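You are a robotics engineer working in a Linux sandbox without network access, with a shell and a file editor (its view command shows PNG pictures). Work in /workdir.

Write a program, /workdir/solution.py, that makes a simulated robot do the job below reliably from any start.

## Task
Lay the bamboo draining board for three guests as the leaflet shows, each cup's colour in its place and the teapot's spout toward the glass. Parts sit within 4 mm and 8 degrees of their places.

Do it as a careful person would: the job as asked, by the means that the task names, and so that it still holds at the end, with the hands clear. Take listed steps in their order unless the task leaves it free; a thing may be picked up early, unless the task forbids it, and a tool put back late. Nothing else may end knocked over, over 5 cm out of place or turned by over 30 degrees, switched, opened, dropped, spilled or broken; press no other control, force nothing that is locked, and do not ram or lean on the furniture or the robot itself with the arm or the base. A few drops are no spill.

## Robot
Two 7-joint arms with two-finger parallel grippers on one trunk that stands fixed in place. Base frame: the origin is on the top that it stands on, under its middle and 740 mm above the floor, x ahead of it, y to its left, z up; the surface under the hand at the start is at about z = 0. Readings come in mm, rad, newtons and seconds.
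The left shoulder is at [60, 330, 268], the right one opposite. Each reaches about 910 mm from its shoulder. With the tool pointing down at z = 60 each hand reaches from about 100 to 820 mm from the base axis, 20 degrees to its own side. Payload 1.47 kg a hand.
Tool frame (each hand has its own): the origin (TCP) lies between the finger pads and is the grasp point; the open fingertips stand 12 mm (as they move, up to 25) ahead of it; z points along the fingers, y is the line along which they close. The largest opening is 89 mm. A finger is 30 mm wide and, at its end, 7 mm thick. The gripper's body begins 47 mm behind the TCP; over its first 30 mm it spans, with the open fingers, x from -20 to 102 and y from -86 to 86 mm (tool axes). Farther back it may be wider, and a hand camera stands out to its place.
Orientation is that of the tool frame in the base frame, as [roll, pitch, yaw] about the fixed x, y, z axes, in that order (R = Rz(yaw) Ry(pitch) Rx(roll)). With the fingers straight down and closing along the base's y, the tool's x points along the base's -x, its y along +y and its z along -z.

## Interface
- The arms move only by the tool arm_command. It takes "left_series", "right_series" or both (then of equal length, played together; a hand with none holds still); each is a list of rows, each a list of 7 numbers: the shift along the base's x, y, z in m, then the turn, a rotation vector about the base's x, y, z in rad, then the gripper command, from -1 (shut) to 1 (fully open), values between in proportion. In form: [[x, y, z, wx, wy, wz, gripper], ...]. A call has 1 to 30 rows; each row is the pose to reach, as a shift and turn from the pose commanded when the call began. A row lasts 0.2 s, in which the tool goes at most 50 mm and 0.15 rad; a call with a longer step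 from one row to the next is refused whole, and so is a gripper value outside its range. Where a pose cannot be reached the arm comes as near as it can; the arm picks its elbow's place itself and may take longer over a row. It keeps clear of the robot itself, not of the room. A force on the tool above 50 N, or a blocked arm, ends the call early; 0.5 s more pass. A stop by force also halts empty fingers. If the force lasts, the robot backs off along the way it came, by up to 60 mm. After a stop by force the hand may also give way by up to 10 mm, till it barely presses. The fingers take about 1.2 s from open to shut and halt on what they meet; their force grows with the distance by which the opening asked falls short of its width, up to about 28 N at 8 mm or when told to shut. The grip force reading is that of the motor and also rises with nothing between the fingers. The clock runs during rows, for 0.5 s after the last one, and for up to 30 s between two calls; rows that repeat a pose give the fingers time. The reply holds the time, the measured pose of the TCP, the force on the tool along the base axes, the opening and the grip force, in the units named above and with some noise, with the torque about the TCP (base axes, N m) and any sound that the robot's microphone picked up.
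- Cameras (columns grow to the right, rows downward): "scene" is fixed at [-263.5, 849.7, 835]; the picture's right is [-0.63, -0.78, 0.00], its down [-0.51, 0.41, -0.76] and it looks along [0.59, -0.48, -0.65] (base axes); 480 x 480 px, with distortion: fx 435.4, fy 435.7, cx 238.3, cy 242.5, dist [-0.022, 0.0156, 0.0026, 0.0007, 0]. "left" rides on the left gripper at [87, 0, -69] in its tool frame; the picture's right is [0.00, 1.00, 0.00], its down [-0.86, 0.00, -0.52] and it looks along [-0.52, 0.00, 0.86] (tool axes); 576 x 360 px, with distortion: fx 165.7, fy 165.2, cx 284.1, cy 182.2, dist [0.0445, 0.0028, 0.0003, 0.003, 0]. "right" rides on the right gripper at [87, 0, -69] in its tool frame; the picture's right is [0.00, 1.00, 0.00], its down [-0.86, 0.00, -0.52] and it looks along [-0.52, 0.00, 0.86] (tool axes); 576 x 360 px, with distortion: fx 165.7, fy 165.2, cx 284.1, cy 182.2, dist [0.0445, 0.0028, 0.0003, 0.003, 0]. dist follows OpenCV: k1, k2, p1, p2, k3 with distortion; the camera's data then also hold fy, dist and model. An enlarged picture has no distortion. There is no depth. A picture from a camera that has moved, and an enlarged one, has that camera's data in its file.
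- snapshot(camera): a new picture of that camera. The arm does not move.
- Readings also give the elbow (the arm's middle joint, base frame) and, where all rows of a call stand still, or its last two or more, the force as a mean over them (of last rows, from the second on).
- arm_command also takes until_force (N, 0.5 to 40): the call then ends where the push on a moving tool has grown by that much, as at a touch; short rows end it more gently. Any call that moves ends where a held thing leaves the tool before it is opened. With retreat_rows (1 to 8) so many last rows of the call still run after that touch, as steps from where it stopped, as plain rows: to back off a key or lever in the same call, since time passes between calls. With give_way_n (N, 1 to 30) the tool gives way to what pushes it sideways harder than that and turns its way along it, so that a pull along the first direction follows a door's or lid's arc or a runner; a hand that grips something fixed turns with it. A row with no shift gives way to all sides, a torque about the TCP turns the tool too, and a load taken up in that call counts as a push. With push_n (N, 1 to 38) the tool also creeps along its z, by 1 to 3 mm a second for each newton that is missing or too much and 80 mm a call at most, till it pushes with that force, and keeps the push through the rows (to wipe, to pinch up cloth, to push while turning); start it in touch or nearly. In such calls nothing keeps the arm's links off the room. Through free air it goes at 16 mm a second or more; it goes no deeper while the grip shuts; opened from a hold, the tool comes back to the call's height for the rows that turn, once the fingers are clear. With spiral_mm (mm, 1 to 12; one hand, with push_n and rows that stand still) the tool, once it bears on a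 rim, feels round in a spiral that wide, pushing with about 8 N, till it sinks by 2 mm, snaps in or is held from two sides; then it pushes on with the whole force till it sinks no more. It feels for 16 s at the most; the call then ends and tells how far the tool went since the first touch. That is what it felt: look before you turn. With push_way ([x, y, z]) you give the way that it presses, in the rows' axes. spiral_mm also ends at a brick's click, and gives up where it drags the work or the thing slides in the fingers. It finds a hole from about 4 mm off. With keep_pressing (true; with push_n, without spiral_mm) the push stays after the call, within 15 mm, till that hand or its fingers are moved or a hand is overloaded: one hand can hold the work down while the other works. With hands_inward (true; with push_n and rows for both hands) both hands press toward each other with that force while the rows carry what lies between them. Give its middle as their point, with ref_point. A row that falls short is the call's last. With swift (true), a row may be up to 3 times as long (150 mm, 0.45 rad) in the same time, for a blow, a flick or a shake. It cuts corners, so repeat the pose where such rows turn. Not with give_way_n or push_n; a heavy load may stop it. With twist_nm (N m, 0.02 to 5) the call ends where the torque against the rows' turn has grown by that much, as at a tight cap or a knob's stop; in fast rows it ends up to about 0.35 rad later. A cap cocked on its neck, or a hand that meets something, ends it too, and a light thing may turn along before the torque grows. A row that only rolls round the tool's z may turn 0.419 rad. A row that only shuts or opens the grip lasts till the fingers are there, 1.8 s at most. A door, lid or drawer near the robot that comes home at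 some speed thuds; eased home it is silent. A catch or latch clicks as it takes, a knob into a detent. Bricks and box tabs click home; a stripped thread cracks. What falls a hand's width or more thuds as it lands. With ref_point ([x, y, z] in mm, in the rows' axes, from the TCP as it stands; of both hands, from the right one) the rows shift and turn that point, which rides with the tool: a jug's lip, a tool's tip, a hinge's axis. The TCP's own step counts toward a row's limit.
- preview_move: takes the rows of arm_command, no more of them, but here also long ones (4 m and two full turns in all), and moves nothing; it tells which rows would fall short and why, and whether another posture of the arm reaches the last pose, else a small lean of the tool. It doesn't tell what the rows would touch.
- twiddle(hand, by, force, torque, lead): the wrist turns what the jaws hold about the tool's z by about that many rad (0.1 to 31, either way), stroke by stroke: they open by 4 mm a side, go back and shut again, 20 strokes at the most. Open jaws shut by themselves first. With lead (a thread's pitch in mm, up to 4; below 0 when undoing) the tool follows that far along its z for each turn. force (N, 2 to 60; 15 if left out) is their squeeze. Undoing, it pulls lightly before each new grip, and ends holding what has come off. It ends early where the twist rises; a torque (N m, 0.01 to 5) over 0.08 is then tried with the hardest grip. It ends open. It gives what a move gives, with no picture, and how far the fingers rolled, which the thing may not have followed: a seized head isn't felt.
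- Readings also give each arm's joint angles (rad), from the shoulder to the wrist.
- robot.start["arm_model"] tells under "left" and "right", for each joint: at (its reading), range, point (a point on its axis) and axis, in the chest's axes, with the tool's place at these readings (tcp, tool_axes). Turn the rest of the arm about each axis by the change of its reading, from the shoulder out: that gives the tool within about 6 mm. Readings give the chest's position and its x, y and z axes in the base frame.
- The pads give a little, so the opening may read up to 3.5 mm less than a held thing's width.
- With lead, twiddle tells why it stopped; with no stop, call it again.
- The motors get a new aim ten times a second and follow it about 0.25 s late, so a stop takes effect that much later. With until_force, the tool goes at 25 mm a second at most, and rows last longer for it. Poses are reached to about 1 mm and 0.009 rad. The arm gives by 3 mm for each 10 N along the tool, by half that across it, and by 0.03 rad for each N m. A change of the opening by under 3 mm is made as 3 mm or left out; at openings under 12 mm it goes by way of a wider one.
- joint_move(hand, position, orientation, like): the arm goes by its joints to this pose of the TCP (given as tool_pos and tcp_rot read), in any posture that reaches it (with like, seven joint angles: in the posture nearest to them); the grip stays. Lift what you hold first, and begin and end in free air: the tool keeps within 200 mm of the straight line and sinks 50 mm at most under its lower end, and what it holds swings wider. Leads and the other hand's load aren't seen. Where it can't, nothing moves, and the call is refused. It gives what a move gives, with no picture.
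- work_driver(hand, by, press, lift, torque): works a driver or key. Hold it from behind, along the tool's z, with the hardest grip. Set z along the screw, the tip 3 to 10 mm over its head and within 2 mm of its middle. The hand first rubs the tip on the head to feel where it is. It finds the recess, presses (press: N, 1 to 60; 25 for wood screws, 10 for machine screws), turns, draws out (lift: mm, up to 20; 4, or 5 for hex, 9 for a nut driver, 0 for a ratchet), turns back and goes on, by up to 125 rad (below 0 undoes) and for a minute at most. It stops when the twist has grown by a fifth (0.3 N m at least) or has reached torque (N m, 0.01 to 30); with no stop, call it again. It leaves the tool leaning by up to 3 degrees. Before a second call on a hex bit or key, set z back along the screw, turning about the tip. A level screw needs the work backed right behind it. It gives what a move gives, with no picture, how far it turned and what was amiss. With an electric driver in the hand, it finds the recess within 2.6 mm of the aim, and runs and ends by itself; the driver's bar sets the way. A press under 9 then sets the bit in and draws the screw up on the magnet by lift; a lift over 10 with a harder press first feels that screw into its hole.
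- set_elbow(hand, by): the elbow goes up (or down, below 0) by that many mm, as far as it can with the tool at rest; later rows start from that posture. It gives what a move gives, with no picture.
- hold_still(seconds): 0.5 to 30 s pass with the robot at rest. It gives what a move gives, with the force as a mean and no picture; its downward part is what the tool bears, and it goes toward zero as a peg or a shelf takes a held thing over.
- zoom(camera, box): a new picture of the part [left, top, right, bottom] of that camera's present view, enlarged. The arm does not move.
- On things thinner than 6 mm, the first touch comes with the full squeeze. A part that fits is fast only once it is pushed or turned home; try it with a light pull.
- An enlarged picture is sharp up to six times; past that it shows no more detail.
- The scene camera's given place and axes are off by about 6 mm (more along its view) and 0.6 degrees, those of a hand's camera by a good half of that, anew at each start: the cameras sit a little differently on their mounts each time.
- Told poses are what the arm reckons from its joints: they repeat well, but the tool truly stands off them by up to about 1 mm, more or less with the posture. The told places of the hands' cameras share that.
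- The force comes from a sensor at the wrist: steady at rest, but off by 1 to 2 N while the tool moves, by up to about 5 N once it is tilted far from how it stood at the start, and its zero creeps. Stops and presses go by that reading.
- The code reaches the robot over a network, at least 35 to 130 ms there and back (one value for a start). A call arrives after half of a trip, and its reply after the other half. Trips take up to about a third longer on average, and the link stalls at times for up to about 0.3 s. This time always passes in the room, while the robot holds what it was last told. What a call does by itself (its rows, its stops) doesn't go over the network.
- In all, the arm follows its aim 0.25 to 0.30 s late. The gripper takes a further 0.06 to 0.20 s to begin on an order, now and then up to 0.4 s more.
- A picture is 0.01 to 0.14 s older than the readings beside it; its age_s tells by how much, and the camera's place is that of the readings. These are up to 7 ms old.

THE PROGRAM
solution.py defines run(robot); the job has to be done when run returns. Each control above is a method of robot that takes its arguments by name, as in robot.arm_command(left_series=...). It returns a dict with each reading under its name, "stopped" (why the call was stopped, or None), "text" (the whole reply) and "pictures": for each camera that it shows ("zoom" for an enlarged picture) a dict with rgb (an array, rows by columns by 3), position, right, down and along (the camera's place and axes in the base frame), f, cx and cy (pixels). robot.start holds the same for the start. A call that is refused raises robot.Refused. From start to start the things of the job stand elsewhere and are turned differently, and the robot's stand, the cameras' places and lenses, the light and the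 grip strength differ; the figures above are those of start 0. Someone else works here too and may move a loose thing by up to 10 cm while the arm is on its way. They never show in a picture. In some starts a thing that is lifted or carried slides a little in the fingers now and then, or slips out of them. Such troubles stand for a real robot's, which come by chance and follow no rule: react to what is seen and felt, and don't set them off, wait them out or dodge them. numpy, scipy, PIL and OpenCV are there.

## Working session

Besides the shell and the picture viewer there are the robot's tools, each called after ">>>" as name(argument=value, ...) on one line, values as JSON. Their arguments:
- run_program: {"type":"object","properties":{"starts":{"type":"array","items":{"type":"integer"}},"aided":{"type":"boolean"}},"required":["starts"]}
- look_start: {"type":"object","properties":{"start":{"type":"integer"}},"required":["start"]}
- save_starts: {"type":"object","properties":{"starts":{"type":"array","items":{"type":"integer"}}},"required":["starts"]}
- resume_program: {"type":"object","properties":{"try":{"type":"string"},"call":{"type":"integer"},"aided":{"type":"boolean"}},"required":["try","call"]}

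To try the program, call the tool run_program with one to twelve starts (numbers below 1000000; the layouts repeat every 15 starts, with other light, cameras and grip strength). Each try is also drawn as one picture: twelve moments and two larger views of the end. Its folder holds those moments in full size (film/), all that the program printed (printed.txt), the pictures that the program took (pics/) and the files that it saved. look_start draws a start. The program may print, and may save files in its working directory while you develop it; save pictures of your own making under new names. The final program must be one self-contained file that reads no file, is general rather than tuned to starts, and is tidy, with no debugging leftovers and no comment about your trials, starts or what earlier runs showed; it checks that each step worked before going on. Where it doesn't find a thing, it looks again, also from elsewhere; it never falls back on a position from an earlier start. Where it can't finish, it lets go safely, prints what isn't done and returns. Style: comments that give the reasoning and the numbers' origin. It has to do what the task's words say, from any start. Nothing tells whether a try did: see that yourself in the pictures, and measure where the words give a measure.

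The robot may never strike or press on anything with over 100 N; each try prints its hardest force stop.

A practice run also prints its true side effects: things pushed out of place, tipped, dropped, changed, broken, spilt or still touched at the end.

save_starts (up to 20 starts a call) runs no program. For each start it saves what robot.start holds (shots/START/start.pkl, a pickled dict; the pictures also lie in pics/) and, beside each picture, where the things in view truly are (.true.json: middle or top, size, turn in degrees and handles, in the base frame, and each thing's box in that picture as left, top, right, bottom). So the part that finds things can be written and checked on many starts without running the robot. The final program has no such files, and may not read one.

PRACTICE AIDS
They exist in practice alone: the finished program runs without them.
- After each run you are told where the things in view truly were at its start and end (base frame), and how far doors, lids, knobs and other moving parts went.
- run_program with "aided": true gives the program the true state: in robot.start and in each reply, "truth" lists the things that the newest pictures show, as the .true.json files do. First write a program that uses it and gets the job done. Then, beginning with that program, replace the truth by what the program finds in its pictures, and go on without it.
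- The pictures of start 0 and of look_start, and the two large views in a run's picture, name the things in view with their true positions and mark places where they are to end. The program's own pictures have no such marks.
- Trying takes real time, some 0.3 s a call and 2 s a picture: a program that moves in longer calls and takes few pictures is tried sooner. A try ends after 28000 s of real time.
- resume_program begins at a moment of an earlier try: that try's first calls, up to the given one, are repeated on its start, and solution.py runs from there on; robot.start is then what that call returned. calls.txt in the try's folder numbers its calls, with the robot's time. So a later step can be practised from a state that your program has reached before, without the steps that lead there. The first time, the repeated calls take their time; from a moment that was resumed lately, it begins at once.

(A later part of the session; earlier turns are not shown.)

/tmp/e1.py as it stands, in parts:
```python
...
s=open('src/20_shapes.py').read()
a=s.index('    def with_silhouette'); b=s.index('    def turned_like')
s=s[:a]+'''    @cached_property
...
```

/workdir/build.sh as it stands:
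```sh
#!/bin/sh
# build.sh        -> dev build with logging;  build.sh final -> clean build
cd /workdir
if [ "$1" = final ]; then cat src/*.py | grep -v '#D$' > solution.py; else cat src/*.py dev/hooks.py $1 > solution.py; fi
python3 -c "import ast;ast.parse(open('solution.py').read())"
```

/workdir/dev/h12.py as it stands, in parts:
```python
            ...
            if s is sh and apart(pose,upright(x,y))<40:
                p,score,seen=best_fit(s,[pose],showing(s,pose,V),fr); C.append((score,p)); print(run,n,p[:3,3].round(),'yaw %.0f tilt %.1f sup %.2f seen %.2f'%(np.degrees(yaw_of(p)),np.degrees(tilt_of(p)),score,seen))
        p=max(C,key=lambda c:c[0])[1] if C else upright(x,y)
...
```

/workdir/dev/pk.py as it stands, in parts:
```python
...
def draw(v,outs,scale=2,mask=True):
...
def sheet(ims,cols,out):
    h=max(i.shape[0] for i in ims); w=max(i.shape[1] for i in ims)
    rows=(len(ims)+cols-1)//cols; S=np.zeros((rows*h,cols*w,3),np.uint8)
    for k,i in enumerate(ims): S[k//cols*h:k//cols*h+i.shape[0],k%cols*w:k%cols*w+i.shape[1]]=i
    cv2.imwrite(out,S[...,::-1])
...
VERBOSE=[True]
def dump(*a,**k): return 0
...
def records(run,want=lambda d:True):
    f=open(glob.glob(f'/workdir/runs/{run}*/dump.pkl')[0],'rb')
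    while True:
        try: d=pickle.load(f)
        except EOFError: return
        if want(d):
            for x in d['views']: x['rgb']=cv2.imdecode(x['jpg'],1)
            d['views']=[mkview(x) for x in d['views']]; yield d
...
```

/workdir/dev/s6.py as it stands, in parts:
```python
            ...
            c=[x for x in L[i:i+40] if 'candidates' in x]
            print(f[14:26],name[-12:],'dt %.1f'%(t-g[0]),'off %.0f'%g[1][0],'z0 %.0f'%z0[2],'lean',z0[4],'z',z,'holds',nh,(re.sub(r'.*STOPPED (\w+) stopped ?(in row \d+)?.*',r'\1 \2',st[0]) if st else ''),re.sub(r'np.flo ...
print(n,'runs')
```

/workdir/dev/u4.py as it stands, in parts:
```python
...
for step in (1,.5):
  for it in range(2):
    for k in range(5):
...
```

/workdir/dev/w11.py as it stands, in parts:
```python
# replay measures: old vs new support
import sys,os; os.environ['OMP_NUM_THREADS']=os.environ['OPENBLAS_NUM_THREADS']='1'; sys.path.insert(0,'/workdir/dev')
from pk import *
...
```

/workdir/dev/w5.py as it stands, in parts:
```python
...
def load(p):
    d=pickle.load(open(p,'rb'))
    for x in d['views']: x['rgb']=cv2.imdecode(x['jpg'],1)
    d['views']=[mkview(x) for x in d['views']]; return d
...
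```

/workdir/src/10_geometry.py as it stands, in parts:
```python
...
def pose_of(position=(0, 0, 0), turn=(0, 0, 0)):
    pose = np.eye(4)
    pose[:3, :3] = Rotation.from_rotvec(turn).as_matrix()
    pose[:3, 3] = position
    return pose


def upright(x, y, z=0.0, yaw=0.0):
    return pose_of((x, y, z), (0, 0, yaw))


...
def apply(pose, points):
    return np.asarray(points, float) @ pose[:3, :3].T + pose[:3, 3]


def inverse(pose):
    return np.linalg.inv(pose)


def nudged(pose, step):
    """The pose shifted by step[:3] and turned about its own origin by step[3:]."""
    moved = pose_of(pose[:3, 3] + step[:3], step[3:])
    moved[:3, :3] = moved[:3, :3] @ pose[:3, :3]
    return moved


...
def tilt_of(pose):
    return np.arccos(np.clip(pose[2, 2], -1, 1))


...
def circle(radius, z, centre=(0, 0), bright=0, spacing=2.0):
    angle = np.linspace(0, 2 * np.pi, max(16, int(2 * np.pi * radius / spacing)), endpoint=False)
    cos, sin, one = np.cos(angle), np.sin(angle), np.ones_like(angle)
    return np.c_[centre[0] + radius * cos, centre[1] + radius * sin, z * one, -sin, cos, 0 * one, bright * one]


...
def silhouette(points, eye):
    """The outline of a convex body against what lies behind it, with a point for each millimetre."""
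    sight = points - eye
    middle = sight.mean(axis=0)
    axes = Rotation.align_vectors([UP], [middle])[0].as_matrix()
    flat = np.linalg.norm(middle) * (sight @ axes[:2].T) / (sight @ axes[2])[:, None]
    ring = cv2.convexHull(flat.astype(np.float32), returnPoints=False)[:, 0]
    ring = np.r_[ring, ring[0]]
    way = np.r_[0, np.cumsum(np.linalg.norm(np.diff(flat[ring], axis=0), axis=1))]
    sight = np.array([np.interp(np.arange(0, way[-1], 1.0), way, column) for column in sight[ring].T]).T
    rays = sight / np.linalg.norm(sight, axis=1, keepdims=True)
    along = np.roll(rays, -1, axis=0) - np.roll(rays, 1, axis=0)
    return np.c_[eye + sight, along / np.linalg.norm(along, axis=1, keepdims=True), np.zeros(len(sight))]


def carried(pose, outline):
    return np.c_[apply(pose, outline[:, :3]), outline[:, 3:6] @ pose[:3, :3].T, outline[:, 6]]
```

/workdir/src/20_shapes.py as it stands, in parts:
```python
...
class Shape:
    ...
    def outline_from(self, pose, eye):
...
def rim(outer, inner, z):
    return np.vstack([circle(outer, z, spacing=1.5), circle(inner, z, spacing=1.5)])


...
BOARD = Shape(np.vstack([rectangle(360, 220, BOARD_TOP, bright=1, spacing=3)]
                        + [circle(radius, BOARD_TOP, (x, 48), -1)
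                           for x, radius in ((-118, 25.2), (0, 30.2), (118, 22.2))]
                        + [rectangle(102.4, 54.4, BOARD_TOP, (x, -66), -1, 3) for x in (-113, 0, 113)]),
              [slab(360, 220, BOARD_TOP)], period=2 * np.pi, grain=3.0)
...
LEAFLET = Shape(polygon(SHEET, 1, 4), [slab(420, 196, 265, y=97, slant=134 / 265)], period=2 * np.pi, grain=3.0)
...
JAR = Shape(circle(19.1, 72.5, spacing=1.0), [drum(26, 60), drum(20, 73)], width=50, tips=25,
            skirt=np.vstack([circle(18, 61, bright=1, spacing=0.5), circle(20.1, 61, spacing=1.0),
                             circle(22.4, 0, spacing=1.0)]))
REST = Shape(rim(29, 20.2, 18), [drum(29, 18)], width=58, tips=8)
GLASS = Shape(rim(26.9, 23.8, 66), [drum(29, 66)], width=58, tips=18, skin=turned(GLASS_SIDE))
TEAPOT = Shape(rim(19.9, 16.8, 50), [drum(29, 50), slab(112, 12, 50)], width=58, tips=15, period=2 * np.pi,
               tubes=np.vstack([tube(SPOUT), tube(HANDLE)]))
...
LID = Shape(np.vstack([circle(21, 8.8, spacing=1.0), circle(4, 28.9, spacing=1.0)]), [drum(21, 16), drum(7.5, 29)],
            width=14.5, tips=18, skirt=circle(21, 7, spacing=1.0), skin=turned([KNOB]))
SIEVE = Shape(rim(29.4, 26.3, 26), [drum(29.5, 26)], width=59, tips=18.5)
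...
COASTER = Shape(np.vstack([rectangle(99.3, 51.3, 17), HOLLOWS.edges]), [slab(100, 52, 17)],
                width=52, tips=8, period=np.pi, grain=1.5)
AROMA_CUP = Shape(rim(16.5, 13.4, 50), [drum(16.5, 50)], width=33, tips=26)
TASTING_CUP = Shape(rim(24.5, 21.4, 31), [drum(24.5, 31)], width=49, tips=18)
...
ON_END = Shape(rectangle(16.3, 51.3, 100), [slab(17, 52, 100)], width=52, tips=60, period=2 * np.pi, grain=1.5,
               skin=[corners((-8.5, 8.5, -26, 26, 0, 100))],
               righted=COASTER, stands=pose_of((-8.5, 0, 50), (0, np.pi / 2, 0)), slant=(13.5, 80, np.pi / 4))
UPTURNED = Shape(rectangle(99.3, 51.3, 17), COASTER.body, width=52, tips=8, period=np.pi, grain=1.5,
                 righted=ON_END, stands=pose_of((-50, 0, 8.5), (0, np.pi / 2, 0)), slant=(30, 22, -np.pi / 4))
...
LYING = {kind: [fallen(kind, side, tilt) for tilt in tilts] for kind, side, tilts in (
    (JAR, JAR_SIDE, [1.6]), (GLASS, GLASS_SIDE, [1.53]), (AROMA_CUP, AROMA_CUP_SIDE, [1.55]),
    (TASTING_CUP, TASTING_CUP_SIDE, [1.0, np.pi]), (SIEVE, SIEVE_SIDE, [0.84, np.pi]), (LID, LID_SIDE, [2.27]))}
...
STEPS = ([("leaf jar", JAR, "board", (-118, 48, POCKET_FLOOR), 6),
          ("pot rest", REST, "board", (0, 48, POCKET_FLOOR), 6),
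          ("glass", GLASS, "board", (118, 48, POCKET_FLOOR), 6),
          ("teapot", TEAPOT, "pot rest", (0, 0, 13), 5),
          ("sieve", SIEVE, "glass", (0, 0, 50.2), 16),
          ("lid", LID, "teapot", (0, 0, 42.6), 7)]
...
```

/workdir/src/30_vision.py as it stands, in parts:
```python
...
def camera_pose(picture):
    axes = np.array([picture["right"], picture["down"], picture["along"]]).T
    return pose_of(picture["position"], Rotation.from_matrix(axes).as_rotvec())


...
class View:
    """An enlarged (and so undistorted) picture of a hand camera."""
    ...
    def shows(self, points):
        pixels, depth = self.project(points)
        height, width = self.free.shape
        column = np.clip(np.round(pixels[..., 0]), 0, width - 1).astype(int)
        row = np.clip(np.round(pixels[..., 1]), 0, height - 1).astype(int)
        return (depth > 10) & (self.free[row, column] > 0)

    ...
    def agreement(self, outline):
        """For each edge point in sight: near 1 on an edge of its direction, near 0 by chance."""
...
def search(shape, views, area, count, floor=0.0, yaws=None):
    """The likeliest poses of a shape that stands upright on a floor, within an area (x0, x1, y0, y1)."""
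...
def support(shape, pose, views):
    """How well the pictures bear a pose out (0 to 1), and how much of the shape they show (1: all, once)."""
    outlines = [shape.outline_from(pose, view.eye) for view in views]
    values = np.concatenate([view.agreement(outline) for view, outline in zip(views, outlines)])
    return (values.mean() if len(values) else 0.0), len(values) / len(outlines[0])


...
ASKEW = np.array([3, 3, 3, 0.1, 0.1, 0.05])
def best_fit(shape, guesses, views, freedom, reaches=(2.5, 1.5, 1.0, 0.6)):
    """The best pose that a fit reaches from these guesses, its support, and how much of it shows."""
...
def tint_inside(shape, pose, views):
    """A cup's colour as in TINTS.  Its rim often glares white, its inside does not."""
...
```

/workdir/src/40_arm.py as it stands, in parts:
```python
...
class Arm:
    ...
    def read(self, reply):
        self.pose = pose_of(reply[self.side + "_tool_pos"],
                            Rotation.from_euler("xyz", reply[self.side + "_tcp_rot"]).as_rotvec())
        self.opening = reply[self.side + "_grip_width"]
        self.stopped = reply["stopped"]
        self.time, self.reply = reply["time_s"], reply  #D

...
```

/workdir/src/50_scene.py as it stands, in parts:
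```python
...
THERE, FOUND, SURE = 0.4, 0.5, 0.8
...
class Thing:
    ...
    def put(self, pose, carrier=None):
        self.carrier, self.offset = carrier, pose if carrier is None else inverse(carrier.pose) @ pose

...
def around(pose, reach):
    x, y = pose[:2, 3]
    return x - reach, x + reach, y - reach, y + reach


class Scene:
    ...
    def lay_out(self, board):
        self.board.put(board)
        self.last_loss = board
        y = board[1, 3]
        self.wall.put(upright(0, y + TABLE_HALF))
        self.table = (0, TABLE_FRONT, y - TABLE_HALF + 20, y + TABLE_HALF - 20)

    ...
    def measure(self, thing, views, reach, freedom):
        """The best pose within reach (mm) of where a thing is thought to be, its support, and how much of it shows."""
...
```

View /tmp/m.png

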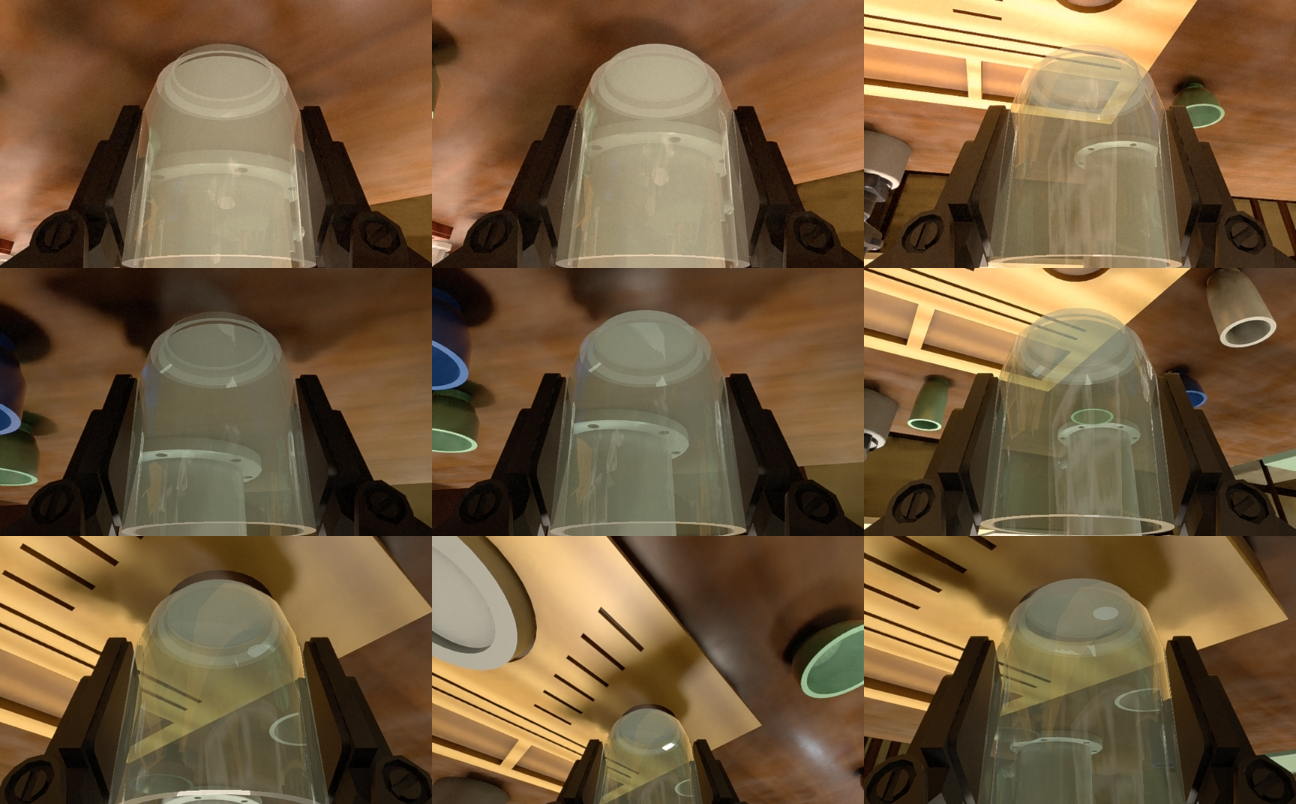

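```bash
cd /workdir && python3 - <<'EOF'
import sys; sys.path.insert(0,'dev'); from ed import sub
sub('10_geometry.py', [
('''    flat = np.linalg.norm(middle) * (sight @ axes[:2].T) / (sight @ axes[2])[:, None]
''','''    # A guess may put the body right at the eye, where perspective would make its outline endless.
    flat = (sight @ axes[:2].T) / np.maximum(sight @ axes[2] / np.linalg.norm(middle), 0.3)[:, None]
''')])
sub('30_vision.py', [
('len(values) / len(outlines[0])','len(values) / max(len(outlines[0]), 1)')])
EOF
cat > dev/fuzz.py <<'EOF'
import sys,os,time,warnings; os.environ['OMP_NUM_THREADS']=os.environ['OPENBLAS_NUM_THREADS']='1'; sys.path.insert(0,'/workdir/dev')
from pk import *
warnings.simplefilter('error')
views=[]
for d in records('025_start184',lambda d:d['kind']=='measure' and d['n'] in (37,40,47,92)): views+=d['views']
shapes=[BOARD,LEAFLET,JAR,REST,GLASS,TEAPOT,LID,SIEVE,COASTER,AROMA_CUP,TASTING_CUP,ON_END,UPTURNED]+[s for L in LYING.values() for s in L]
rng=np.random.default_rng(int(sys.argv[1])); worst=0; t00=time.time(); n=0
while time.time()-t00<float(sys.argv[2]):
    v=views[rng.integers(len(views))]; s=shapes[rng.integers(len(shapes))]
    pose=pose_of(v.eye+rng.normal(size=3)*rng.choice([5,30,80,300]),rng.normal(size=3)*rng.choice([0,1,3]))
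    t0=time.time(); n+=1
    try:
        p,sc,seen=best_fit(s,[pose],[v],ASKEW); assert np.isfinite(p).all() and np.isfinite(sc) and np.isfinite(seen)
        tint_inside(s,pose,[v])
        if n%10==0: search(s,[v],around(pose,12),2,pose[2,3]) if s not in (BOARD,LEAFLET) else None
    except Exception as e:
        import traceback; print(shapes.index(s),(pose[:3,3]-v.eye).round(),repr(e)[:100],traceback.extract_tb(e.__traceback__)[-1].name, [f.name for f in traceback.extract_tb(e.__traceback__)][-3:])
    worst=max(worst,time.time()-t0)
print(n,'worst',worst)
EOF
(python3 dev/fuzz.py 1 100 > /tmp/f1.txt & python3 dev/fuzz.py 2 100 > /tmp/f2.txt; wait); cat /tmp/f1.txt /tmp/f2.txt | sed -E 's/\[[-0-9. ]+\]//' | sort | uniq -c | sort -rn | head -20
```

```text
      1 15265 worst 0.222625732421875
      1 11650 worst 0.2384645938873291Exception ignored in: <_io.FileIO name='/workdir/runs/025_start184/dump.pkl' mode='rb' closefd=True>
Traceback (most recent call last):
  File "/workdir/dev/fuzz.py", line 5, in <module>
    for d in records('025_start184',lambda d:d['kind']=='measure' and d['n'] in (37,40,47,92)): views+=d['views']
ResourceWarning: unclosed file <_io.BufferedReader name='/workdir/runs/025_start184/dump.pkl'>
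Exception ignored in: <_io.FileIO name='/workdir/runs/025_start184/dump.pkl' mode='rb' closefd=True>
Traceback (most recent call last):
  File "/workdir/dev/fuzz.py", line 5, in <module>
    for d in records('025_start184',lambda d:d['kind']=='measure' and d['n'] in (37,40,47,92)): views+=d['views']
ResourceWarning: unclosed file <_io.BufferedReader name='/workdir/runs/025_start184/dump.pkl'>
```

```bash
cd /workdir && ./build.sh; df -h /workdir | tail -1; cat > dev/w12.py <<'EOF'
# held measures: support of the unmoved pose vs. fitted
import sys,os; os.environ['OMP_NUM_THREADS']=os.environ['OPENBLAS_NUM_THREADS']='1'; sys.path.insert(0,'/workdir/dev')
from pk import *
KIND={s[0]:s[1] for s in STEPS}
def one(run):
    out=[]
    for d in records(run,lambda d:d['kind']=='measure' and d.get('held')):
        shape=KIND[d['name']]; p,s,seen=d['result']; g=d['guess']
        if tilt_of(g)>0.5: continue
        s0=support(shape,g,d['views'])[0]; mv=(p-g)[:3,3]
        key=d['name'].split()[-1]; T=[t for t in (d['truth'] or []) if key in t['name']]
        def err(q):
            c=apply(q,(0,0,shape.height/2)); t=min(T,key=lambda t:np.linalg.norm(c-t['centre'])); return np.linalg.norm((c-t['centre'])[:2])
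        out.append((run,d['n'],d['name'],s0,s,np.hypot(*mv[:2]),mv[2],np.degrees(tilt_of(inverse(g)@p)),err(g) if T else -1,err(p) if T else -1))
    return out
if __name__=='__main__':
    from multiprocessing import Pool
    runs=[p.split('/')[-2] for a in sys.argv[1:] for p in sorted(glob.glob(f'/workdir/runs/{a}*/dump.pkl'))]
    with Pool(2) as P: R=[r for o in P.imap(one,runs) for r in o]
    pickle.dump(R,open('/tmp/held.pkl','wb')); print(len(R))
EOF
python3 dev/w12.py 023 024 025 026 027 && python3 - <<'EOF'
import pickle,numpy as np
R=pickle.load(open('/tmp/held.pkl','rb'))
for r in R:
    if r[5]>1.2 and r[4]>0.4 and abs(r[6])<4: print(r[0][:3]+r[0][-3:],r[1],r[2][-11:],' '.join('%.2f'%x for x in r[3:5]),' '.join('%.1f'%x for x in r[5:]))
EOF
```

```text
/dev/vda        252G   20G   62G  25% /
1142
023152 105 ps' coaster 0.16 0.69 1.5 -1.5 0.3 0.8 0.8
023157 76 lid 0.03 0.71 2.2 -1.4 1.8 1.5 0.9
023157 94 ps' coaster 0.80 0.83 1.3 -0.7 0.5 1.4 0.7
023157 135 n aroma cup 0.27 0.96 1.5 -0.1 0.2 0.7 1.5
023158 94 ps' coaster 0.36 0.77 1.3 0.5 0.4 0.3 0.9
023158 96 ps' coaster 0.23 0.66 2.0 0.5 0.8 1.5 1.4
023158 119 ps' coaster 0.34 0.77 1.7 0.5 0.2 0.7 1.5
023158 133 n aroma cup 0.64 0.92 1.4 0.9 0.6 0.5 1.0
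023159 6 leaf jar 0.21 0.50 1.4 -1.1 0.7 1.5 1.5
023159 23 pot rest 0.05 0.68 1.6 -2.9 0.4 0.9 1.3
023159 76 lid 0.14 0.59 1.3 -0.0 0.4 1.5 1.7
023159 78 lid 0.25 0.67 1.2 -0.0 0.9 2.2 1.4
023159 105 ps' coaster 0.29 0.74 1.8 -0.5 0.2 0.9 0.9
023159 129 n aroma cup 0.19 0.45 1.2 0.2 0.3 0.8 1.4
023159 159 e aroma cup 0.30 0.73 1.3 0.0 0.2 0.7 1.4
023159 193 tasting cup 0.46 0.85 1.3 -0.6 2.7 1.3 0.7
023160 23 pot rest 0.29 0.81 1.6 0.3 0.2 1.2 1.8
023160 25 pot rest 0.31 0.79 1.3 0.0 0.2 1.7 1.9
023160 36 glass 0.71 0.85 1.4 -0.1 0.2 1.2 0.3
023160 93 ps' coaster 0.27 0.69 2.0 -0.4 0.3 2.0 1.3
023160 125 ps' coaster 0.37 0.73 1.7 0.2 0.4 0.5 1.5
023160 127 ps' coaster 0.32 0.75 2.2 -0.7 0.3 1.9 1.7
023160 202 tasting cup 0.28 0.87 1.6 -1.5 2.5 1.0 1.0
023163 7 leaf jar 0.02 0.52 1.4 -0.5 3.6 2.3 1.8
023163 21 pot rest 0.14 0.69 1.4 -0.0 0.4 1.0 1.1
023163 102 ps' coaster 0.28 0.77 2.0 -1.5 0.5 1.3 0.7
023163 117 ps' coaster 0.45 0.54 3.0 1.1 0.5 0.6 3.4
023163 131 n aroma cup 0.28 0.89 1.7 1.3 0.5 1.4 2.7
023164 8 leaf jar 0.26 0.67 1.6 0.1 0.1 0.7 1.4
023164 116 ps' coaster 0.28 0.76 1.5 -0.1 0.8 0.6 1.4
023164 142 ps' coaster 0.11 0.79 1.8 -1.9 4.5 0.5 1.0
023176 5 leaf jar 0.33 0.52 1.2 0.2 0.4 1.8 1.5
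023176 46 teapot 0.23 0.63 1.6 -0.4 0.2 0.7 1.1
023176 90 ps' coaster 0.46 0.76 1.5 -0.2 0.5 1.6 0.2
023176 102 ps' coaster 0.45 0.73 2.1 2.3 1.6 0.6 1.8
023176 105 ps' coaster 0.47 0.75 2.0 -2.0 1.2 1.4 1.0
024165 26 pot rest 0.31 0.71 1.5 -0.4 0.4 1.1 0.3
024168 51 teapot 0.19 0.68 1.3 0.3 0.1 1.1 0.9
024168 115 ps' coaster 0.21 0.78 1.9 0.1 0.2 0.3 1.7
024168 147 ps' coaster 0.23 0.75 1.4 -0.4 0.4 0.5 1.0
024170 21 pot rest 0.40 0.86 1.3 0.5 0.3 1.1 1.1
024170 31 glass 0.29 0.95 1.3 0.5 0.6 0.4 0.7
024172 21 pot rest 0.38 0.85 1.3 0.3 0.2 0.7 0.7
024173 7 leaf jar 0.28 0.67 2.3 0.2 0.4 2.9 1.2
024173 22 pot rest 0.25 0.89 2.0 0.4 0.3 1.3 2.5
024173 74 sieve 0.21 0.79 1.6 0.1 0.1 1.3 1.1
024173 92 lid 0.28 0.76 1.3 -0.4 0.6 1.1 0.4
025180 63 sieve 0.28 0.74 1.4 0.1 0.0 0.4 1.7
025180 80 lid 0.10 0.68 2.3 -0.2 0.1 1.9 1.9
025180 95 ps' coaster 0.08 0.84 2.1 -1.4 3.9 1.6 0.7
025180 98 ps' coaster 0.82 0.86 1.9 0.3 0.4 0.7 2.3
025180 107 ps' coaster 0.45 0.87 1.4 0.3 0.4 0.4 1.4
025180 109 ps' coaster 0.02 0.44 12.0 0.1 7.6 0.7 11.3
025180 113 ps' coaster 0.44 0.70 5.2 -1.0 1.3 6.5 1.2
025180 120 ps' coaster 0.19 0.73 2.4 -0.5 0.7 1.3 1.4
025181 23 pot rest 0.12 0.68 1.6 -0.1 0.1 1.2 0.4
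025181 47 teapot 0.20 0.54 1.5 0.3 0.2 1.3 1.4
025181 82 lid 0.43 0.63 2.0 -3.0 3.9 1.7 0.9
025181 93 ps' coaster 0.07 0.61 1.5 0.2 0.3 0.8 0.7
025181 135 ps' coaster 0.34 0.44 1.4 -0.5 0.5 1.1 2.4
025184 18 pot rest 0.31 0.79 1.8 0.5 0.4 1.0 2.7
025184 51 glass 0.47 0.46 1.3 0.3 4.0 2.3 3.1
025184 63 teapot 0.26 0.67 1.6 -0.9 0.1 1.6 2.9
025184 106 ps' coaster 0.67 0.74 1.2 0.9 1.2 0.9 1.9
025185 19 pot rest 0.27 0.76 1.7 0.3 0.4 0.2 1.6
025185 21 pot rest 0.30 0.86 1.6 0.3 0.3 2.0 1.7
026186 29 ps' coaster 0.35 0.70 1.4 0.8 0.5 1.4 2.8
026188 51 ps' coaster 0.31 0.75 1.4 0.1 0.7 0.7 1.5
026188 53 ps' coaster 0.14 0.71 1.8 0.0 0.6 0.9 1.2
026188 65 ps' coaster 0.37 0.80 1.4 0.1 0.1 1.7 1.8
026191 34 ps' coaster 0.61 0.75 1.5 -0.4 4.2 54.1 53.3
026191 49 ps' coaster 0.14 0.71 2.1 -1.3 4.4 1.6 1.8
026191 52 ps' coaster 0.25 0.74 1.5 -0.8 2.6 2.4 1.6
026194 44 ps' coaster 0.13 0.74 1.8 0.3 0.7 1.3 0.5
026194 68 ps' coaster 0.50 0.83 1.2 -0.0 0.5 1.1 0.4
027195 12 leaf jar 0.22 0.58 1.9 0.0 0.1 1.1 1.0
027195 56 teapot 0.24 0.66 1.4 -0.3 0.2 1.1 0.4
027195 85 lid 0.29 0.76 1.6 -0.3 0.2 0.8 0.9
027195 114 ps' coaster 0.46 0.77 2.0 -0.3 0.7 1.3 0.7
027195 168 teapot 0.51 0.71 1.3 0.2 0.3 0.1 1.3
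027195 185 teapot 0.35 0.70 1.2 -0.1 0.2 1.8 0.6
027195 324 teapot 0.57 0.72 1.4 -0.5 0.1 1.1 0.4
027195 355 tasting cup 0.00 0.87 1.4 0.1 0.2 0.7 1.3
027199 52 teapot 0.41 0.69 2.1 -0.7 0.1 1.6 0.8
027199 169 ps' coaster 0.35 0.77 1.8 0.2 0.2 2.1 0.7
027199 177 teapot 0.34 0.69 1.4 0.0 0.0 1.6 0.6
027199 222 ps' coaster 0.35 0.79 2.3 -0.5 0.3 1.8 1.9
027199 265 teapot 0.36 0.77 1.2 0.0 0.2 0.2 1.5
027199 284 teapot 0.38 0.68 1.7 -0.4 0.1 2.4 1.2
027199 360 tasting cup 0.41 0.92 2.0 -0.7 3.6 1.5 0.7
027201 21 pot rest 0.37 0.79 1.5 -0.2 0.1 0.5 1.8
027201 158 ps' coaster 0.26 0.80 2.2 -0.3 0.3 0.6 1.7
027201 197 e aroma cup 0.58 0.80 1.3 -0.5 0.3 0.5 1.6
027201 230 tasting cup 0.03 0.85 1.2 0.5 0.2 0.7 1.1
027201 239 tasting cup 0.42 0.89 1.5 0.2 0.4 0.6 1.0
027201 292 teapot 0.16 0.66 1.6 -0.3 0.3 1.8 2.1
027201 294 teapot 0.42 0.74 2.0 -0.6 0.1 2.1 0.9
027201 340 tasting cup 0.51 0.94 1.3 0.0 0.1 0.8 0.7
027203 7 leaf jar 0.36 0.72 1.9 -0.1 0.6 0.6 1.5
```

>>> run_program(starts=[231,229], aided=true)

```text
start 231: the program ran to its end; ended at 842 s after 731 calls; force stops 0; side effects: none; picture: runs/036_start231/film.png
truly, at the start (base frame, mm): bamboo draining board middle [288.0, 43.0, 18.0], turned -90.0 degrees; oblong coaster middle [265.0, 322.0, 9.0], turned 49.0 degrees; green aroma cup middle [493.0, -251.0, 25.0], turned -164.0 degrees; green tasting cup middle [455.0, -128.0, 16.0], turned 113.0 degrees; oblong coaster middle [473.0, 221.0, 9.0], turned 67.0 degrees; white aroma cup middle [682.0, -194.0, 25.0], turned 83.0 degrees; white tasting cup middle [294.0, -195.0, 16.0], turned -144.0 degrees; oblong coaster middle [365.0, 434.0, 9.0], turned -82.0 degrees; blue aroma cup middle [231.0, -319.0, 25.0], turned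 -164.0 degrees; blue tasting cup middle [465.0, -387.0, 16.0], turned -102.0 degrees; small clay teapot middle [662.0, 440.0, 25.0], turned -129.0 degrees; small clay lid middle [547.0, 338.0, 15.0], turned 111.0 degrees; glass sharing cup middle [207.0, -434.0, 33.0], turned 1.0 degrees; steel leaf sieve middle [131.0, -200.0, 13.0], turned 62.0 degrees; black leaf jar middle [484.0, 6.0, 37.0], turned 84.0 degrees; leaflet middle [644.0, 60.0, 133.0], turned -90.0 degrees
truly, at the end (base frame, mm): bamboo draining board middle [288.0, 43.0, 18.0], turned -90.0 degrees; oblong coaster middle [222.0, -69.0, 38.0], turned 90.0 degrees; green aroma cup middle [222.0, 183.0, 66.0], turned -104.0 degrees; green tasting cup middle [222.0, 132.0, 57.0], turned 158.0 degrees; oblong coaster middle [223.0, 157.0, 38.0], turned 90.0 degrees; white aroma cup middle [222.0, 70.0, 66.0], turned -142.0 degrees; white tasting cup middle [222.0, 18.0, 57.0], turned -159.0 degrees; oblong coaster middle [222.0, 44.0, 38.0], turned 90.0 degrees; blue aroma cup middle [222.0, -43.0, 66.0], turned -105.0 degrees; blue tasting cup middle [221.0, -95.0, 57.0], turned -12.0 degrees; stone pot rest middle [336.0, 43.0, 38.0], turned -77.0 degrees; small clay teapot middle [337.0, 43.0, 67.0], turned -90.0 degrees; small clay lid middle [337.0, 41.0, 100.0], turned 65.0 degrees; glass sharing cup middle [336.0, -75.0, 62.0], turned 76.0 degrees; steel leaf sieve middle [335.0, -76.0, 92.0], turned 47.0 degrees; black leaf jar middle [336.0, 161.0, 66.0], turned 71.0 degrees
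the leaf jar is not where it was
The board is laid.

start 229: the program ran to its end; ended at 797 s after 729 calls; force stops 0; side effects: none; picture: runs/036_start229/film.png
truly, at the start (base frame, mm): bamboo draining board middle [320.0, -90.0, 18.0], turned -90.0 degrees; oblong coaster middle [112.0, 142.0, 9.0], turned -130.0 degrees; green aroma cup middle [485.0, -256.0, 25.0], turned -134.0 degrees; green tasting cup middle [238.0, -346.0, 16.0], turned -160.0 degrees; oblong coaster middle [434.0, 194.0, 9.0], turned -114.0 degrees; white aroma cup middle [493.0, -190.0, 25.0], turned -146.0 degrees; white tasting cup middle [251.0, -553.0, 16.0], turned -7.0 degrees; oblong coaster middle [196.0, 287.0, 9.0], turned 96.0 degrees; blue aroma cup middle [493.0, -332.0, 25.0], turned -152.0 degrees; blue tasting cup middle [366.0, -411.0, 16.0], turned -163.0 degrees; stone pot rest middle [113.0, -25.0, 9.0], turned -5.0 degrees; small clay teapot middle [576.0, 241.0, 25.0], turned 68.0 degrees; small clay lid middle [374.0, 334.0, 15.0], turned -125.0 degrees; glass sharing cup middle [157.0, -432.0, 33.0], turned 90.0 degrees; steel leaf sieve middle [384.0, -559.0, 13.0], turned 57.0 degrees; black leaf jar middle [508.0, -479.0, 37.0], turned 14.0 degrees
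truly, at the end (base frame, mm): bamboo draining board middle [320.0, -90.0, 18.0], turned -90.0 degrees; oblong coaster middle [254.0, -90.0, 38.0], turned -90.0 degrees; green aroma cup middle [254.0, 50.0, 66.0], turned -119.0 degrees; green tasting cup middle [253.0, -3.0, 57.0], turned -85.0 degrees; oblong coaster middle [254.0, 23.0, 38.0], turned -90.0 degrees; white aroma cup middle [255.0, -63.0, 66.0], turned -145.0 degrees; white tasting cup middle [254.0, -116.0, 57.0], turned 99.0 degrees; oblong coaster middle [255.0, -203.0, 38.0], turned 90.0 degrees; blue aroma cup middle [255.0, -177.0, 66.0], turned -107.0 degrees; blue tasting cup middle [255.0, -229.0, 57.0], turned -87.0 degrees; stone pot rest middle [368.0, -90.0, 38.0], turned 26.0 degrees; small clay teapot middle [369.0, -89.0, 67.0], turned -90.0 degrees; small clay lid middle [369.0, -91.0, 100.0], turned 175.0 degrees; glass sharing cup middle [369.0, -208.0, 62.0], turned 150.0 degrees; steel leaf sieve middle [369.0, -208.0, 92.0], turned 101.0 degrees; black leaf jar middle [367.0, 28.0, 66.0], turned 73.0 degrees
the pot rest is not where it was
The board is laid.
```

```bash
cd /workdir && for r in 036_start231 036_start229; do awk '/glass plan/{p=1} /teapot plan/{p=0} p' $(ls runs/$r/log.txt) | grep -E "glass|hold|over|down|spiral|left \[" | cut -c1-170 | sed 's/  */ /g'; done
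```

```text
 224.4 glass plan 2.06 right [179.69, -0.61, 41.67, 0.09, 0.17] None
 224.4 travel left [[399.8, -0.8, 102.2, 0.01, 0.35], [330.0, 0.88, 450.0, 0.0, 0.0]]
 239.1 measure 33 glass moved [-0.4, -0.01, 0.0] tilt 0.0 yaw 0.0 sup 0.91 seen 1.0 err [-0.9, 0.6, 0.0] ttilt 0
 242.4 measure 34 glass moved [0.29, -0.1, 0.15] tilt 0.0 yaw 0.0 sup 0.87 seen 1.0 err [-0.6, 0.5, 0.2] ttilt 0
 245.6 measure 35 glass moved [-0.49, 0.19, 0.17] tilt 0.0 yaw 0.0 sup 0.84 seen 0.51 err [-1.1, 0.7, 0.3] ttilt 0
 247.8 measure 36 glass moved [-0.32, 0.39, 0.35] tilt 0.64 yaw 0.0 sup 0.89 seen 0.3 err [-1.1, 0.8, 0.7] ttilt 0
 247.8 hold 58.0 [6.15, -0.1, 40.47]
 249.4 measure 37 glass moved [0.06, 0.02, -0.96] tilt 0.22 yaw -0.0 sup 0.86 seen 0.31 err [-1.7, 0.8, -0.5] ttilt 0
 249.4 hold 58.0 [6.35, -0.15, 41.41]
 255.6 measure 38 glass moved [0.23, -0.42, 0.59] tilt 0.44 yaw 0.0 sup 0.73 seen 0.3 err [-1.3, -1.5, 0.1] ttilt 0
 255.6 hold 58.0 [6.13, 0.31, 40.86]
 261.4 measure 41 glass moved [-0.25, 0.39, 0.16] tilt 0.25 yaw 0.0 sup 0.9 seen 0.3 err [-1.2, -1.2, 0.2] ttilt 0
 261.4 hold 58.0 [6.19, -0.15, 40.69]
 262.6 over [0.69, 0.14, 7.8] tool err [0.37, -0.64, -0.2]
 264.5 down [-0.05, 0.19, 0.9] True
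 267.7 measure 44 glass moved [0.85, 0.48, -0.56] tilt 1.19 yaw 0.01 sup 0.83 seen 1.0 err [-0.4, -0.8, 0.4] ttilt 1
 267.7 left [-0.54, 1.04, 0.0] home True
 223.5 glass plan 2.61 right [141.82, -0.8, 43.28, 0.02, 0.35] None
 232.4 measure 32 glass moved [-0.43, 0.04, 0.0] tilt 0.0 yaw 0.0 sup 0.77 seen 1.0 err [0.1, 0.5, 0.0] ttilt 0
 235.6 measure 33 glass moved [-0.62, -0.08, 0.19] tilt 0.0 yaw 0.0 sup 0.81 seen 1.0 err [-0.5, 0.4, 0.2] ttilt 0
 238.8 measure 34 glass moved [0.0, 0.23, -0.13] tilt 0.0 yaw 0.0 sup 0.82 seen 0.65 err [-0.5, 0.6, 0.1] ttilt 0
 240.3 measure 35 glass moved [0.26, 0.41, 0.01] tilt 0.23 yaw 0.0 sup 0.83 seen 0.35 err [-0.2, -0.1, 0.1] ttilt 0
 240.3 hold 56.0 [13.92, -0.46, 41.05]
 241.9 measure 36 glass moved [0.22, -0.48, 0.14] tilt 0.11 yaw -0.0 sup 0.84 seen 0.35 err [0.2, 0.7, 0.3] ttilt 0
 241.9 hold 56.0 [14.34, -0.27, 40.75]
 247.7 measure 37 glass moved [-1.33, -0.69, -2.09] tilt 3.17 yaw 0.08 sup 0.49 seen 0.71 err [-3.4, -0.6, -1.5] ttilt 0
 247.7 hold 56.0 [13.68, 0.04, 43.21]
 254.4 measure 40 glass moved [0.28, 0.68, -0.46] tilt 1.32 yaw 0.01 sup 0.6 seen 0.72 err [-3.3, -1.1, -1.6] ttilt 3
 254.4 hold 56.0 [14.28, -0.55, 43.46]
 256.1 over [-0.09, 0.54, 8.12] tool err [0.42, -0.0, 0.14]
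 257.9 down [-0.13, 0.03, 0.32] True
 260.8 measure 43 glass moved [1.7, 0.22, 0.69] tilt 1.4 yaw 0.01 sup 0.71 seen 1.0 err [0.2, 0.6, 0.6] ttilt 1
 260.8 left [-0.35, 1.72, -0.0] home True
```

```bash
cd /workdir && cat > /tmp/g.py <<'EOF'
import sys,json; sys.path.insert(0,'/workdir/dev')
from pk import *
ref=[d for d in records('036_start231',lambda d:d['kind']=='measure' and d['n']==37)][0]; v0=ref['views'][0]
mount=inverse(v0.told)@v0.camera; cot=inverse(v0.tool)@v0.told
class A(Arm):
    def __init__(s): s.opening=58
arm=A(); sc=Scene(); sc.lay_out(upright(288,43,0,-np.pi/2)); g=sc.parts[2]; ims=[]
off=inverse(v0.tool)@ref['result'][0]; g.carrier,g.offset=arm,off
for f in sorted(glob.glob('/workdir/runs/035_start231/pics/2[5-7]*_zoom.png')):
    j=json.load(open(f[:-3]+'json')); j['rgb']=cv2.imread(f)[...,::-1].copy(); tool=camera_pose(j)@inverse(cot)
    v=View(j,tool,58,mount); arm.pose=tool
    if not 380<j['f']<460 or tool[2,3]<38: print(f[-12:],'skip',round(j['f']),tool[:3,3].round()); continue
    VERBOSE[0]=False; p,s,seen=sc.measure(g,[v],12,ASKEW); s0=support(GLASS,tool@off,[v])
    print(f[-12:],tool[:3,3].round(1),'foot',p[:3,3].round(1),'tilt %.1f sup %.2f seen %.2f'%(np.degrees(tilt_of(p)),s,seen),'unmoved',(tool@off)[:3,3].round(1),np.round(s0,2))
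    if s>THERE: g.put(p,arm)
    ims.append(draw(v,[GLASS.outline_from(p,v.eye)],1))
sheet(ims[-4:],2,'/tmp/m.png')
EOF
python3 /tmp/g.py
```

```text
251_zoom.png [ 206.9 -433.2   41.9] foot [ 205.9 -432.8    0.5] tilt 0.7 sup 0.86 seen 0.31 unmoved [ 206.2 -432.8    0. ] [0.88 0.31]
253_zoom.png [ 206.8 -433.2   62. ] foot [ 205.5 -432.4   19.9] tilt 0.2 sup 0.87 seen 0.31 unmoved [ 206.1 -432.7   20.1] [0.86 0.31]
260_zoom.png [336.5 -76.3 136.7] foot [336.  -77.7  94.9] tilt 0.5 sup 0.74 seen 0.31 unmoved [336.1 -77.   94.8] [0.69 0.31]
261_zoom.png skip 225 [336. -76. 137.]
262_zoom.png skip 182 [336. -76. 137.]
264_zoom.png [335.4 -74.8  81.6] foot [334.7 -75.6  39.8] tilt 0.1 sup 0.90 seen 0.31 unmoved [335.1 -75.2  39.7] [0.89 0.31]
265_zoom.png skip 224 [335. -75.  82.]
269_zoom.png [335.3 -74.7  80.6] foot [334.4 -76.6  32.5] tilt 11.4 sup 0.56 seen 0.52 unmoved [335.  -75.   38.7] [0.53 0.31]
270_zoom.png skip 223 [335. -75.  80.]
277_zoom.png [342.4 -71.2  76.6] foot [340.5 -73.9  31. ] tilt 15.2 sup 0.66 seen 0.43 unmoved [336.8 -77.7  35.6] [0.4  0.31]
```

View /tmp/m.png

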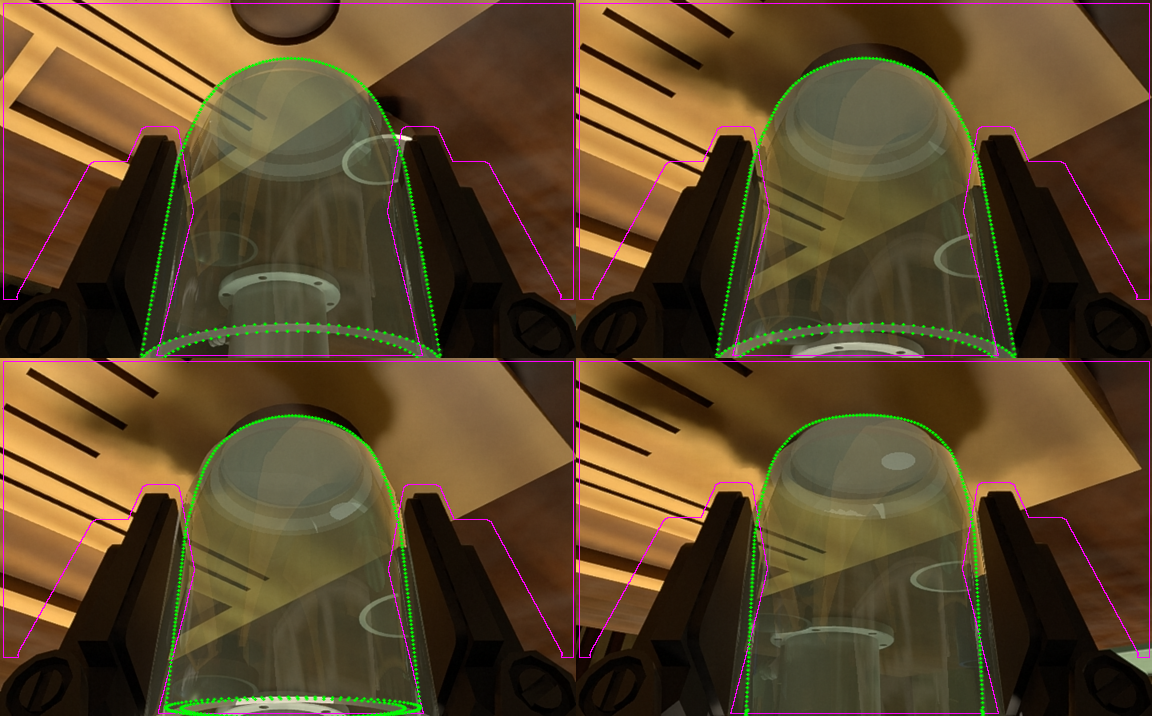

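```bash
cd /workdir && cat > /tmp/g.py <<'EOF'
import sys,os; sys.path.insert(0,'/workdir/dev')
from pk import *
R=[]
for run in ('036_start231','036_start229','025_start180','025_start181','027_start195','024_start170','024_start172','023_start160','023_start158'):
    R+=[d for d in records(run,lambda d:d['kind']=='measure' and d['name']=='glass' and d['result'][1]>0.82 and len(d['views'])==1 and d['n']<60)]
print(len(R))
rs=np.arange(14,27,.25); zs=np.arange(-2,12,.25); M=np.zeros((2,len(zs),len(rs))); N=[0,0]
for d in R:
    k=int(d['result'][2]>0.9); N[k]+=1; v=d['views'][0]; p=d['result'][0]
    C=np.vstack([np.c_[r*circle(20,0)[:,:2]/20,np.full(62,z),circle(20,0)[:,3:]] for z in zs for r in rs]); o=carried(p,C)
    A=[]
    for c in np.array_split(o,8):
        ok=v.shows(c[:,:3]); a=np.full(len(c),np.nan); a[ok]=v.agreement(c); A.append(a)
    M[k]+=np.nan_to_num(np.nanmean(np.concatenate(A).reshape(len(zs),len(rs),62),axis=2))
for k in (0,1):
    m=M[k]/N[k]; pk_=np.argwhere((m==ndimage.maximum_filter(m,5))&(m>0.25))
    print(N[k],[(rs[j],zs[i],round(m[i,j],2)) for i,j in sorted(pk_,key=lambda p:-m[tuple(p)])[:6]].__repr__().replace('np.float64',''))
EOF
python3 /tmp/g.py 2>&1 | grep -v Warn
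```

```text
59
38 [((26.0), (7.5), (0.73)), ((22.75), (7.75), (0.6)), ((25.0), (5.5), (0.59)), ((21.0), (0.5), (0.51)), ((21.0), (4.75), (0.48)), ((23.0), (2.25), (0.48))]
21 [((26.0), (7.75), (0.73)), ((23.0), (8.0), (0.67)), ((24.75), (4.25), (0.6)), ((21.0), (5.25), (0.56)), ((20.25), (2.5), (0.5)), ((19.75), (0.5), (0.5))]
```

```bash
cd /workdir && cat > dev/w13.py <<'EOF'
import sys,os,json; os.environ['OMP_NUM_THREADS']=os.environ['OPENBLAS_NUM_THREADS']='1'; sys.path.insert(0,'/workdir/dev')
from pk import *
VERBOSE[0]=False
if not os.path.exists('/tmp/glass.pkl'):
    R=[]
    for p in sorted(glob.glob('/workdir/runs/0[23]*/dump.pkl')):
        run=p.split('/')[-2]
        for d in records(run,lambda d:d['kind']=='measure' and d['name']=='glass' and d.get('held') and tilt_of(d['guess'])<.3 and d['truth']): d['run']=run; R.append(d)
    pickle.dump(R,open('/tmp/glass.pkl','wb'))
R=pickle.load(open('/tmp/glass.pkl','rb'))
class Clear(Shape):
    def outline_from(s,pose,eye): return np.vstack([Shape.outline_from(s,pose,eye),carried(pose,s.inner)])
def variant(skirt=None,inner=np.zeros((0,7))):
    s=Clear(GLASS.edges,GLASS.body,width=58,tips=18,skin=GLASS.skin,skirt=skirt); s.inner=inner; return s
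V={'old':variant(),'skirt':variant(circle(25.9,7.6,spacing=1.)),'2 rings':variant(None,rim(25.9,22.9,7.7)),'ring':variant(None,circle(25.9,7.6,spacing=1.))}
class A(Arm):
    def __init__(s): pass
def one(name):
    rng=np.random.default_rng(0); E=[]; sc=Scene(); g=sc.parts[2]; g.shape=g.kind=V[name]; arm=A(); sc.unhidden=lambda t,v:v
    for d in R:
        t=[t for t in d['truth'] if 'glass' in t['name']]
        if not t or t[0]['tilt']>1 or d['result'][1]<.4: continue
        arm.pose=d['views'][0].tool; ref=d['result'][0]
        ref=upright(*(np.array(t[0]['centre'])-(0,0,33))) if d['result'][1]<.7 else ref
        for k in range(3):
            st=arm.pose[:3,:3]@(rng.normal()*1.5,0,rng.normal()*1.5); guess=nudged(ref,np.r_[st,arm.pose[:3,1]*rng.normal()*.02])
            g.put(guess,arm); p,s,seen=sc.measure(g,d['views'],12,ASKEW)
            E.append((np.hypot(*(p-ref)[:2,3]),abs((p-ref)[2,3]),np.degrees(tilt_of(p)),s))
    E=np.array(E); return f"{name:8s} n {len(E)} xy {np.percentile(E[:,0],(50,90,98,100)).round(1)} z {np.percentile(E[:,1],(50,90,98,100)).round(1)} tilt {np.percentile(E[:,2],(50,90,98,100)).round(1)} sup {np.percentile(E[:,3],(0,2,10,50)).round(2)}"
if __name__=='__main__':
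    from multiprocessing import Pool
    with Pool(2) as P:
        for r in P.imap(one,V): print(r,flush=True)
EOF
timeout 570 python3 dev/w13.py
```

```text
(no output)
```

```bash
cd /workdir && ls -la /tmp/glass.pkl; free -m | head -2; python3 - <<'EOF'
import re
s=open('/workdir/dev/w13.py').read()
s=s.replace("R=pickle.load(open('/tmp/glass.pkl','rb'))","R=pickle.load(open('/tmp/glass.pkl','rb'))[::2]").replace("range(3)","range(2)")
open('/workdir/dev/w13.py','w').write(s)
EOF
time timeout 570 python3 dev/w13.py
```

```text
-rw-r--r-- 1 agent agent 166515971 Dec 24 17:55 /tmp/glass.pkl
               total        used        free      shared  buff/cache   available
Mem:            3984         440        3287          13         545        3544
old      n 194 xy [ 0.1  1.5  6.3 10. ] z [ 0.   1.9 10.9 25.3] tilt [ 0.3  2.9 14.3 21.8] sup [0.21 0.27 0.62 0.86]
skirt    n 194 xy [0.1 0.8 1.7 3.6] z [0.1 1.  2.9 9.8] tilt [0.2 1.4 4.5 9.5] sup [0.55 0.62 0.7  0.89]
2 rings  n 194 xy [0.2 0.6 1.  1.6] z [0.1 0.6 1.1 2.7] tilt [0.2 0.5 1.2 3.7] sup [0.42 0.53 0.59 0.74]
ring     n 194 xy [0.1 0.5 1.  3.4] z [0.1 0.6 1.7 2.7] tilt [0.3 0.6 1.1 3.7] sup [0.43 0.54 0.61 0.78]
real	8m16.022s
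user	15m21.309s
sys	0m41.875s
```

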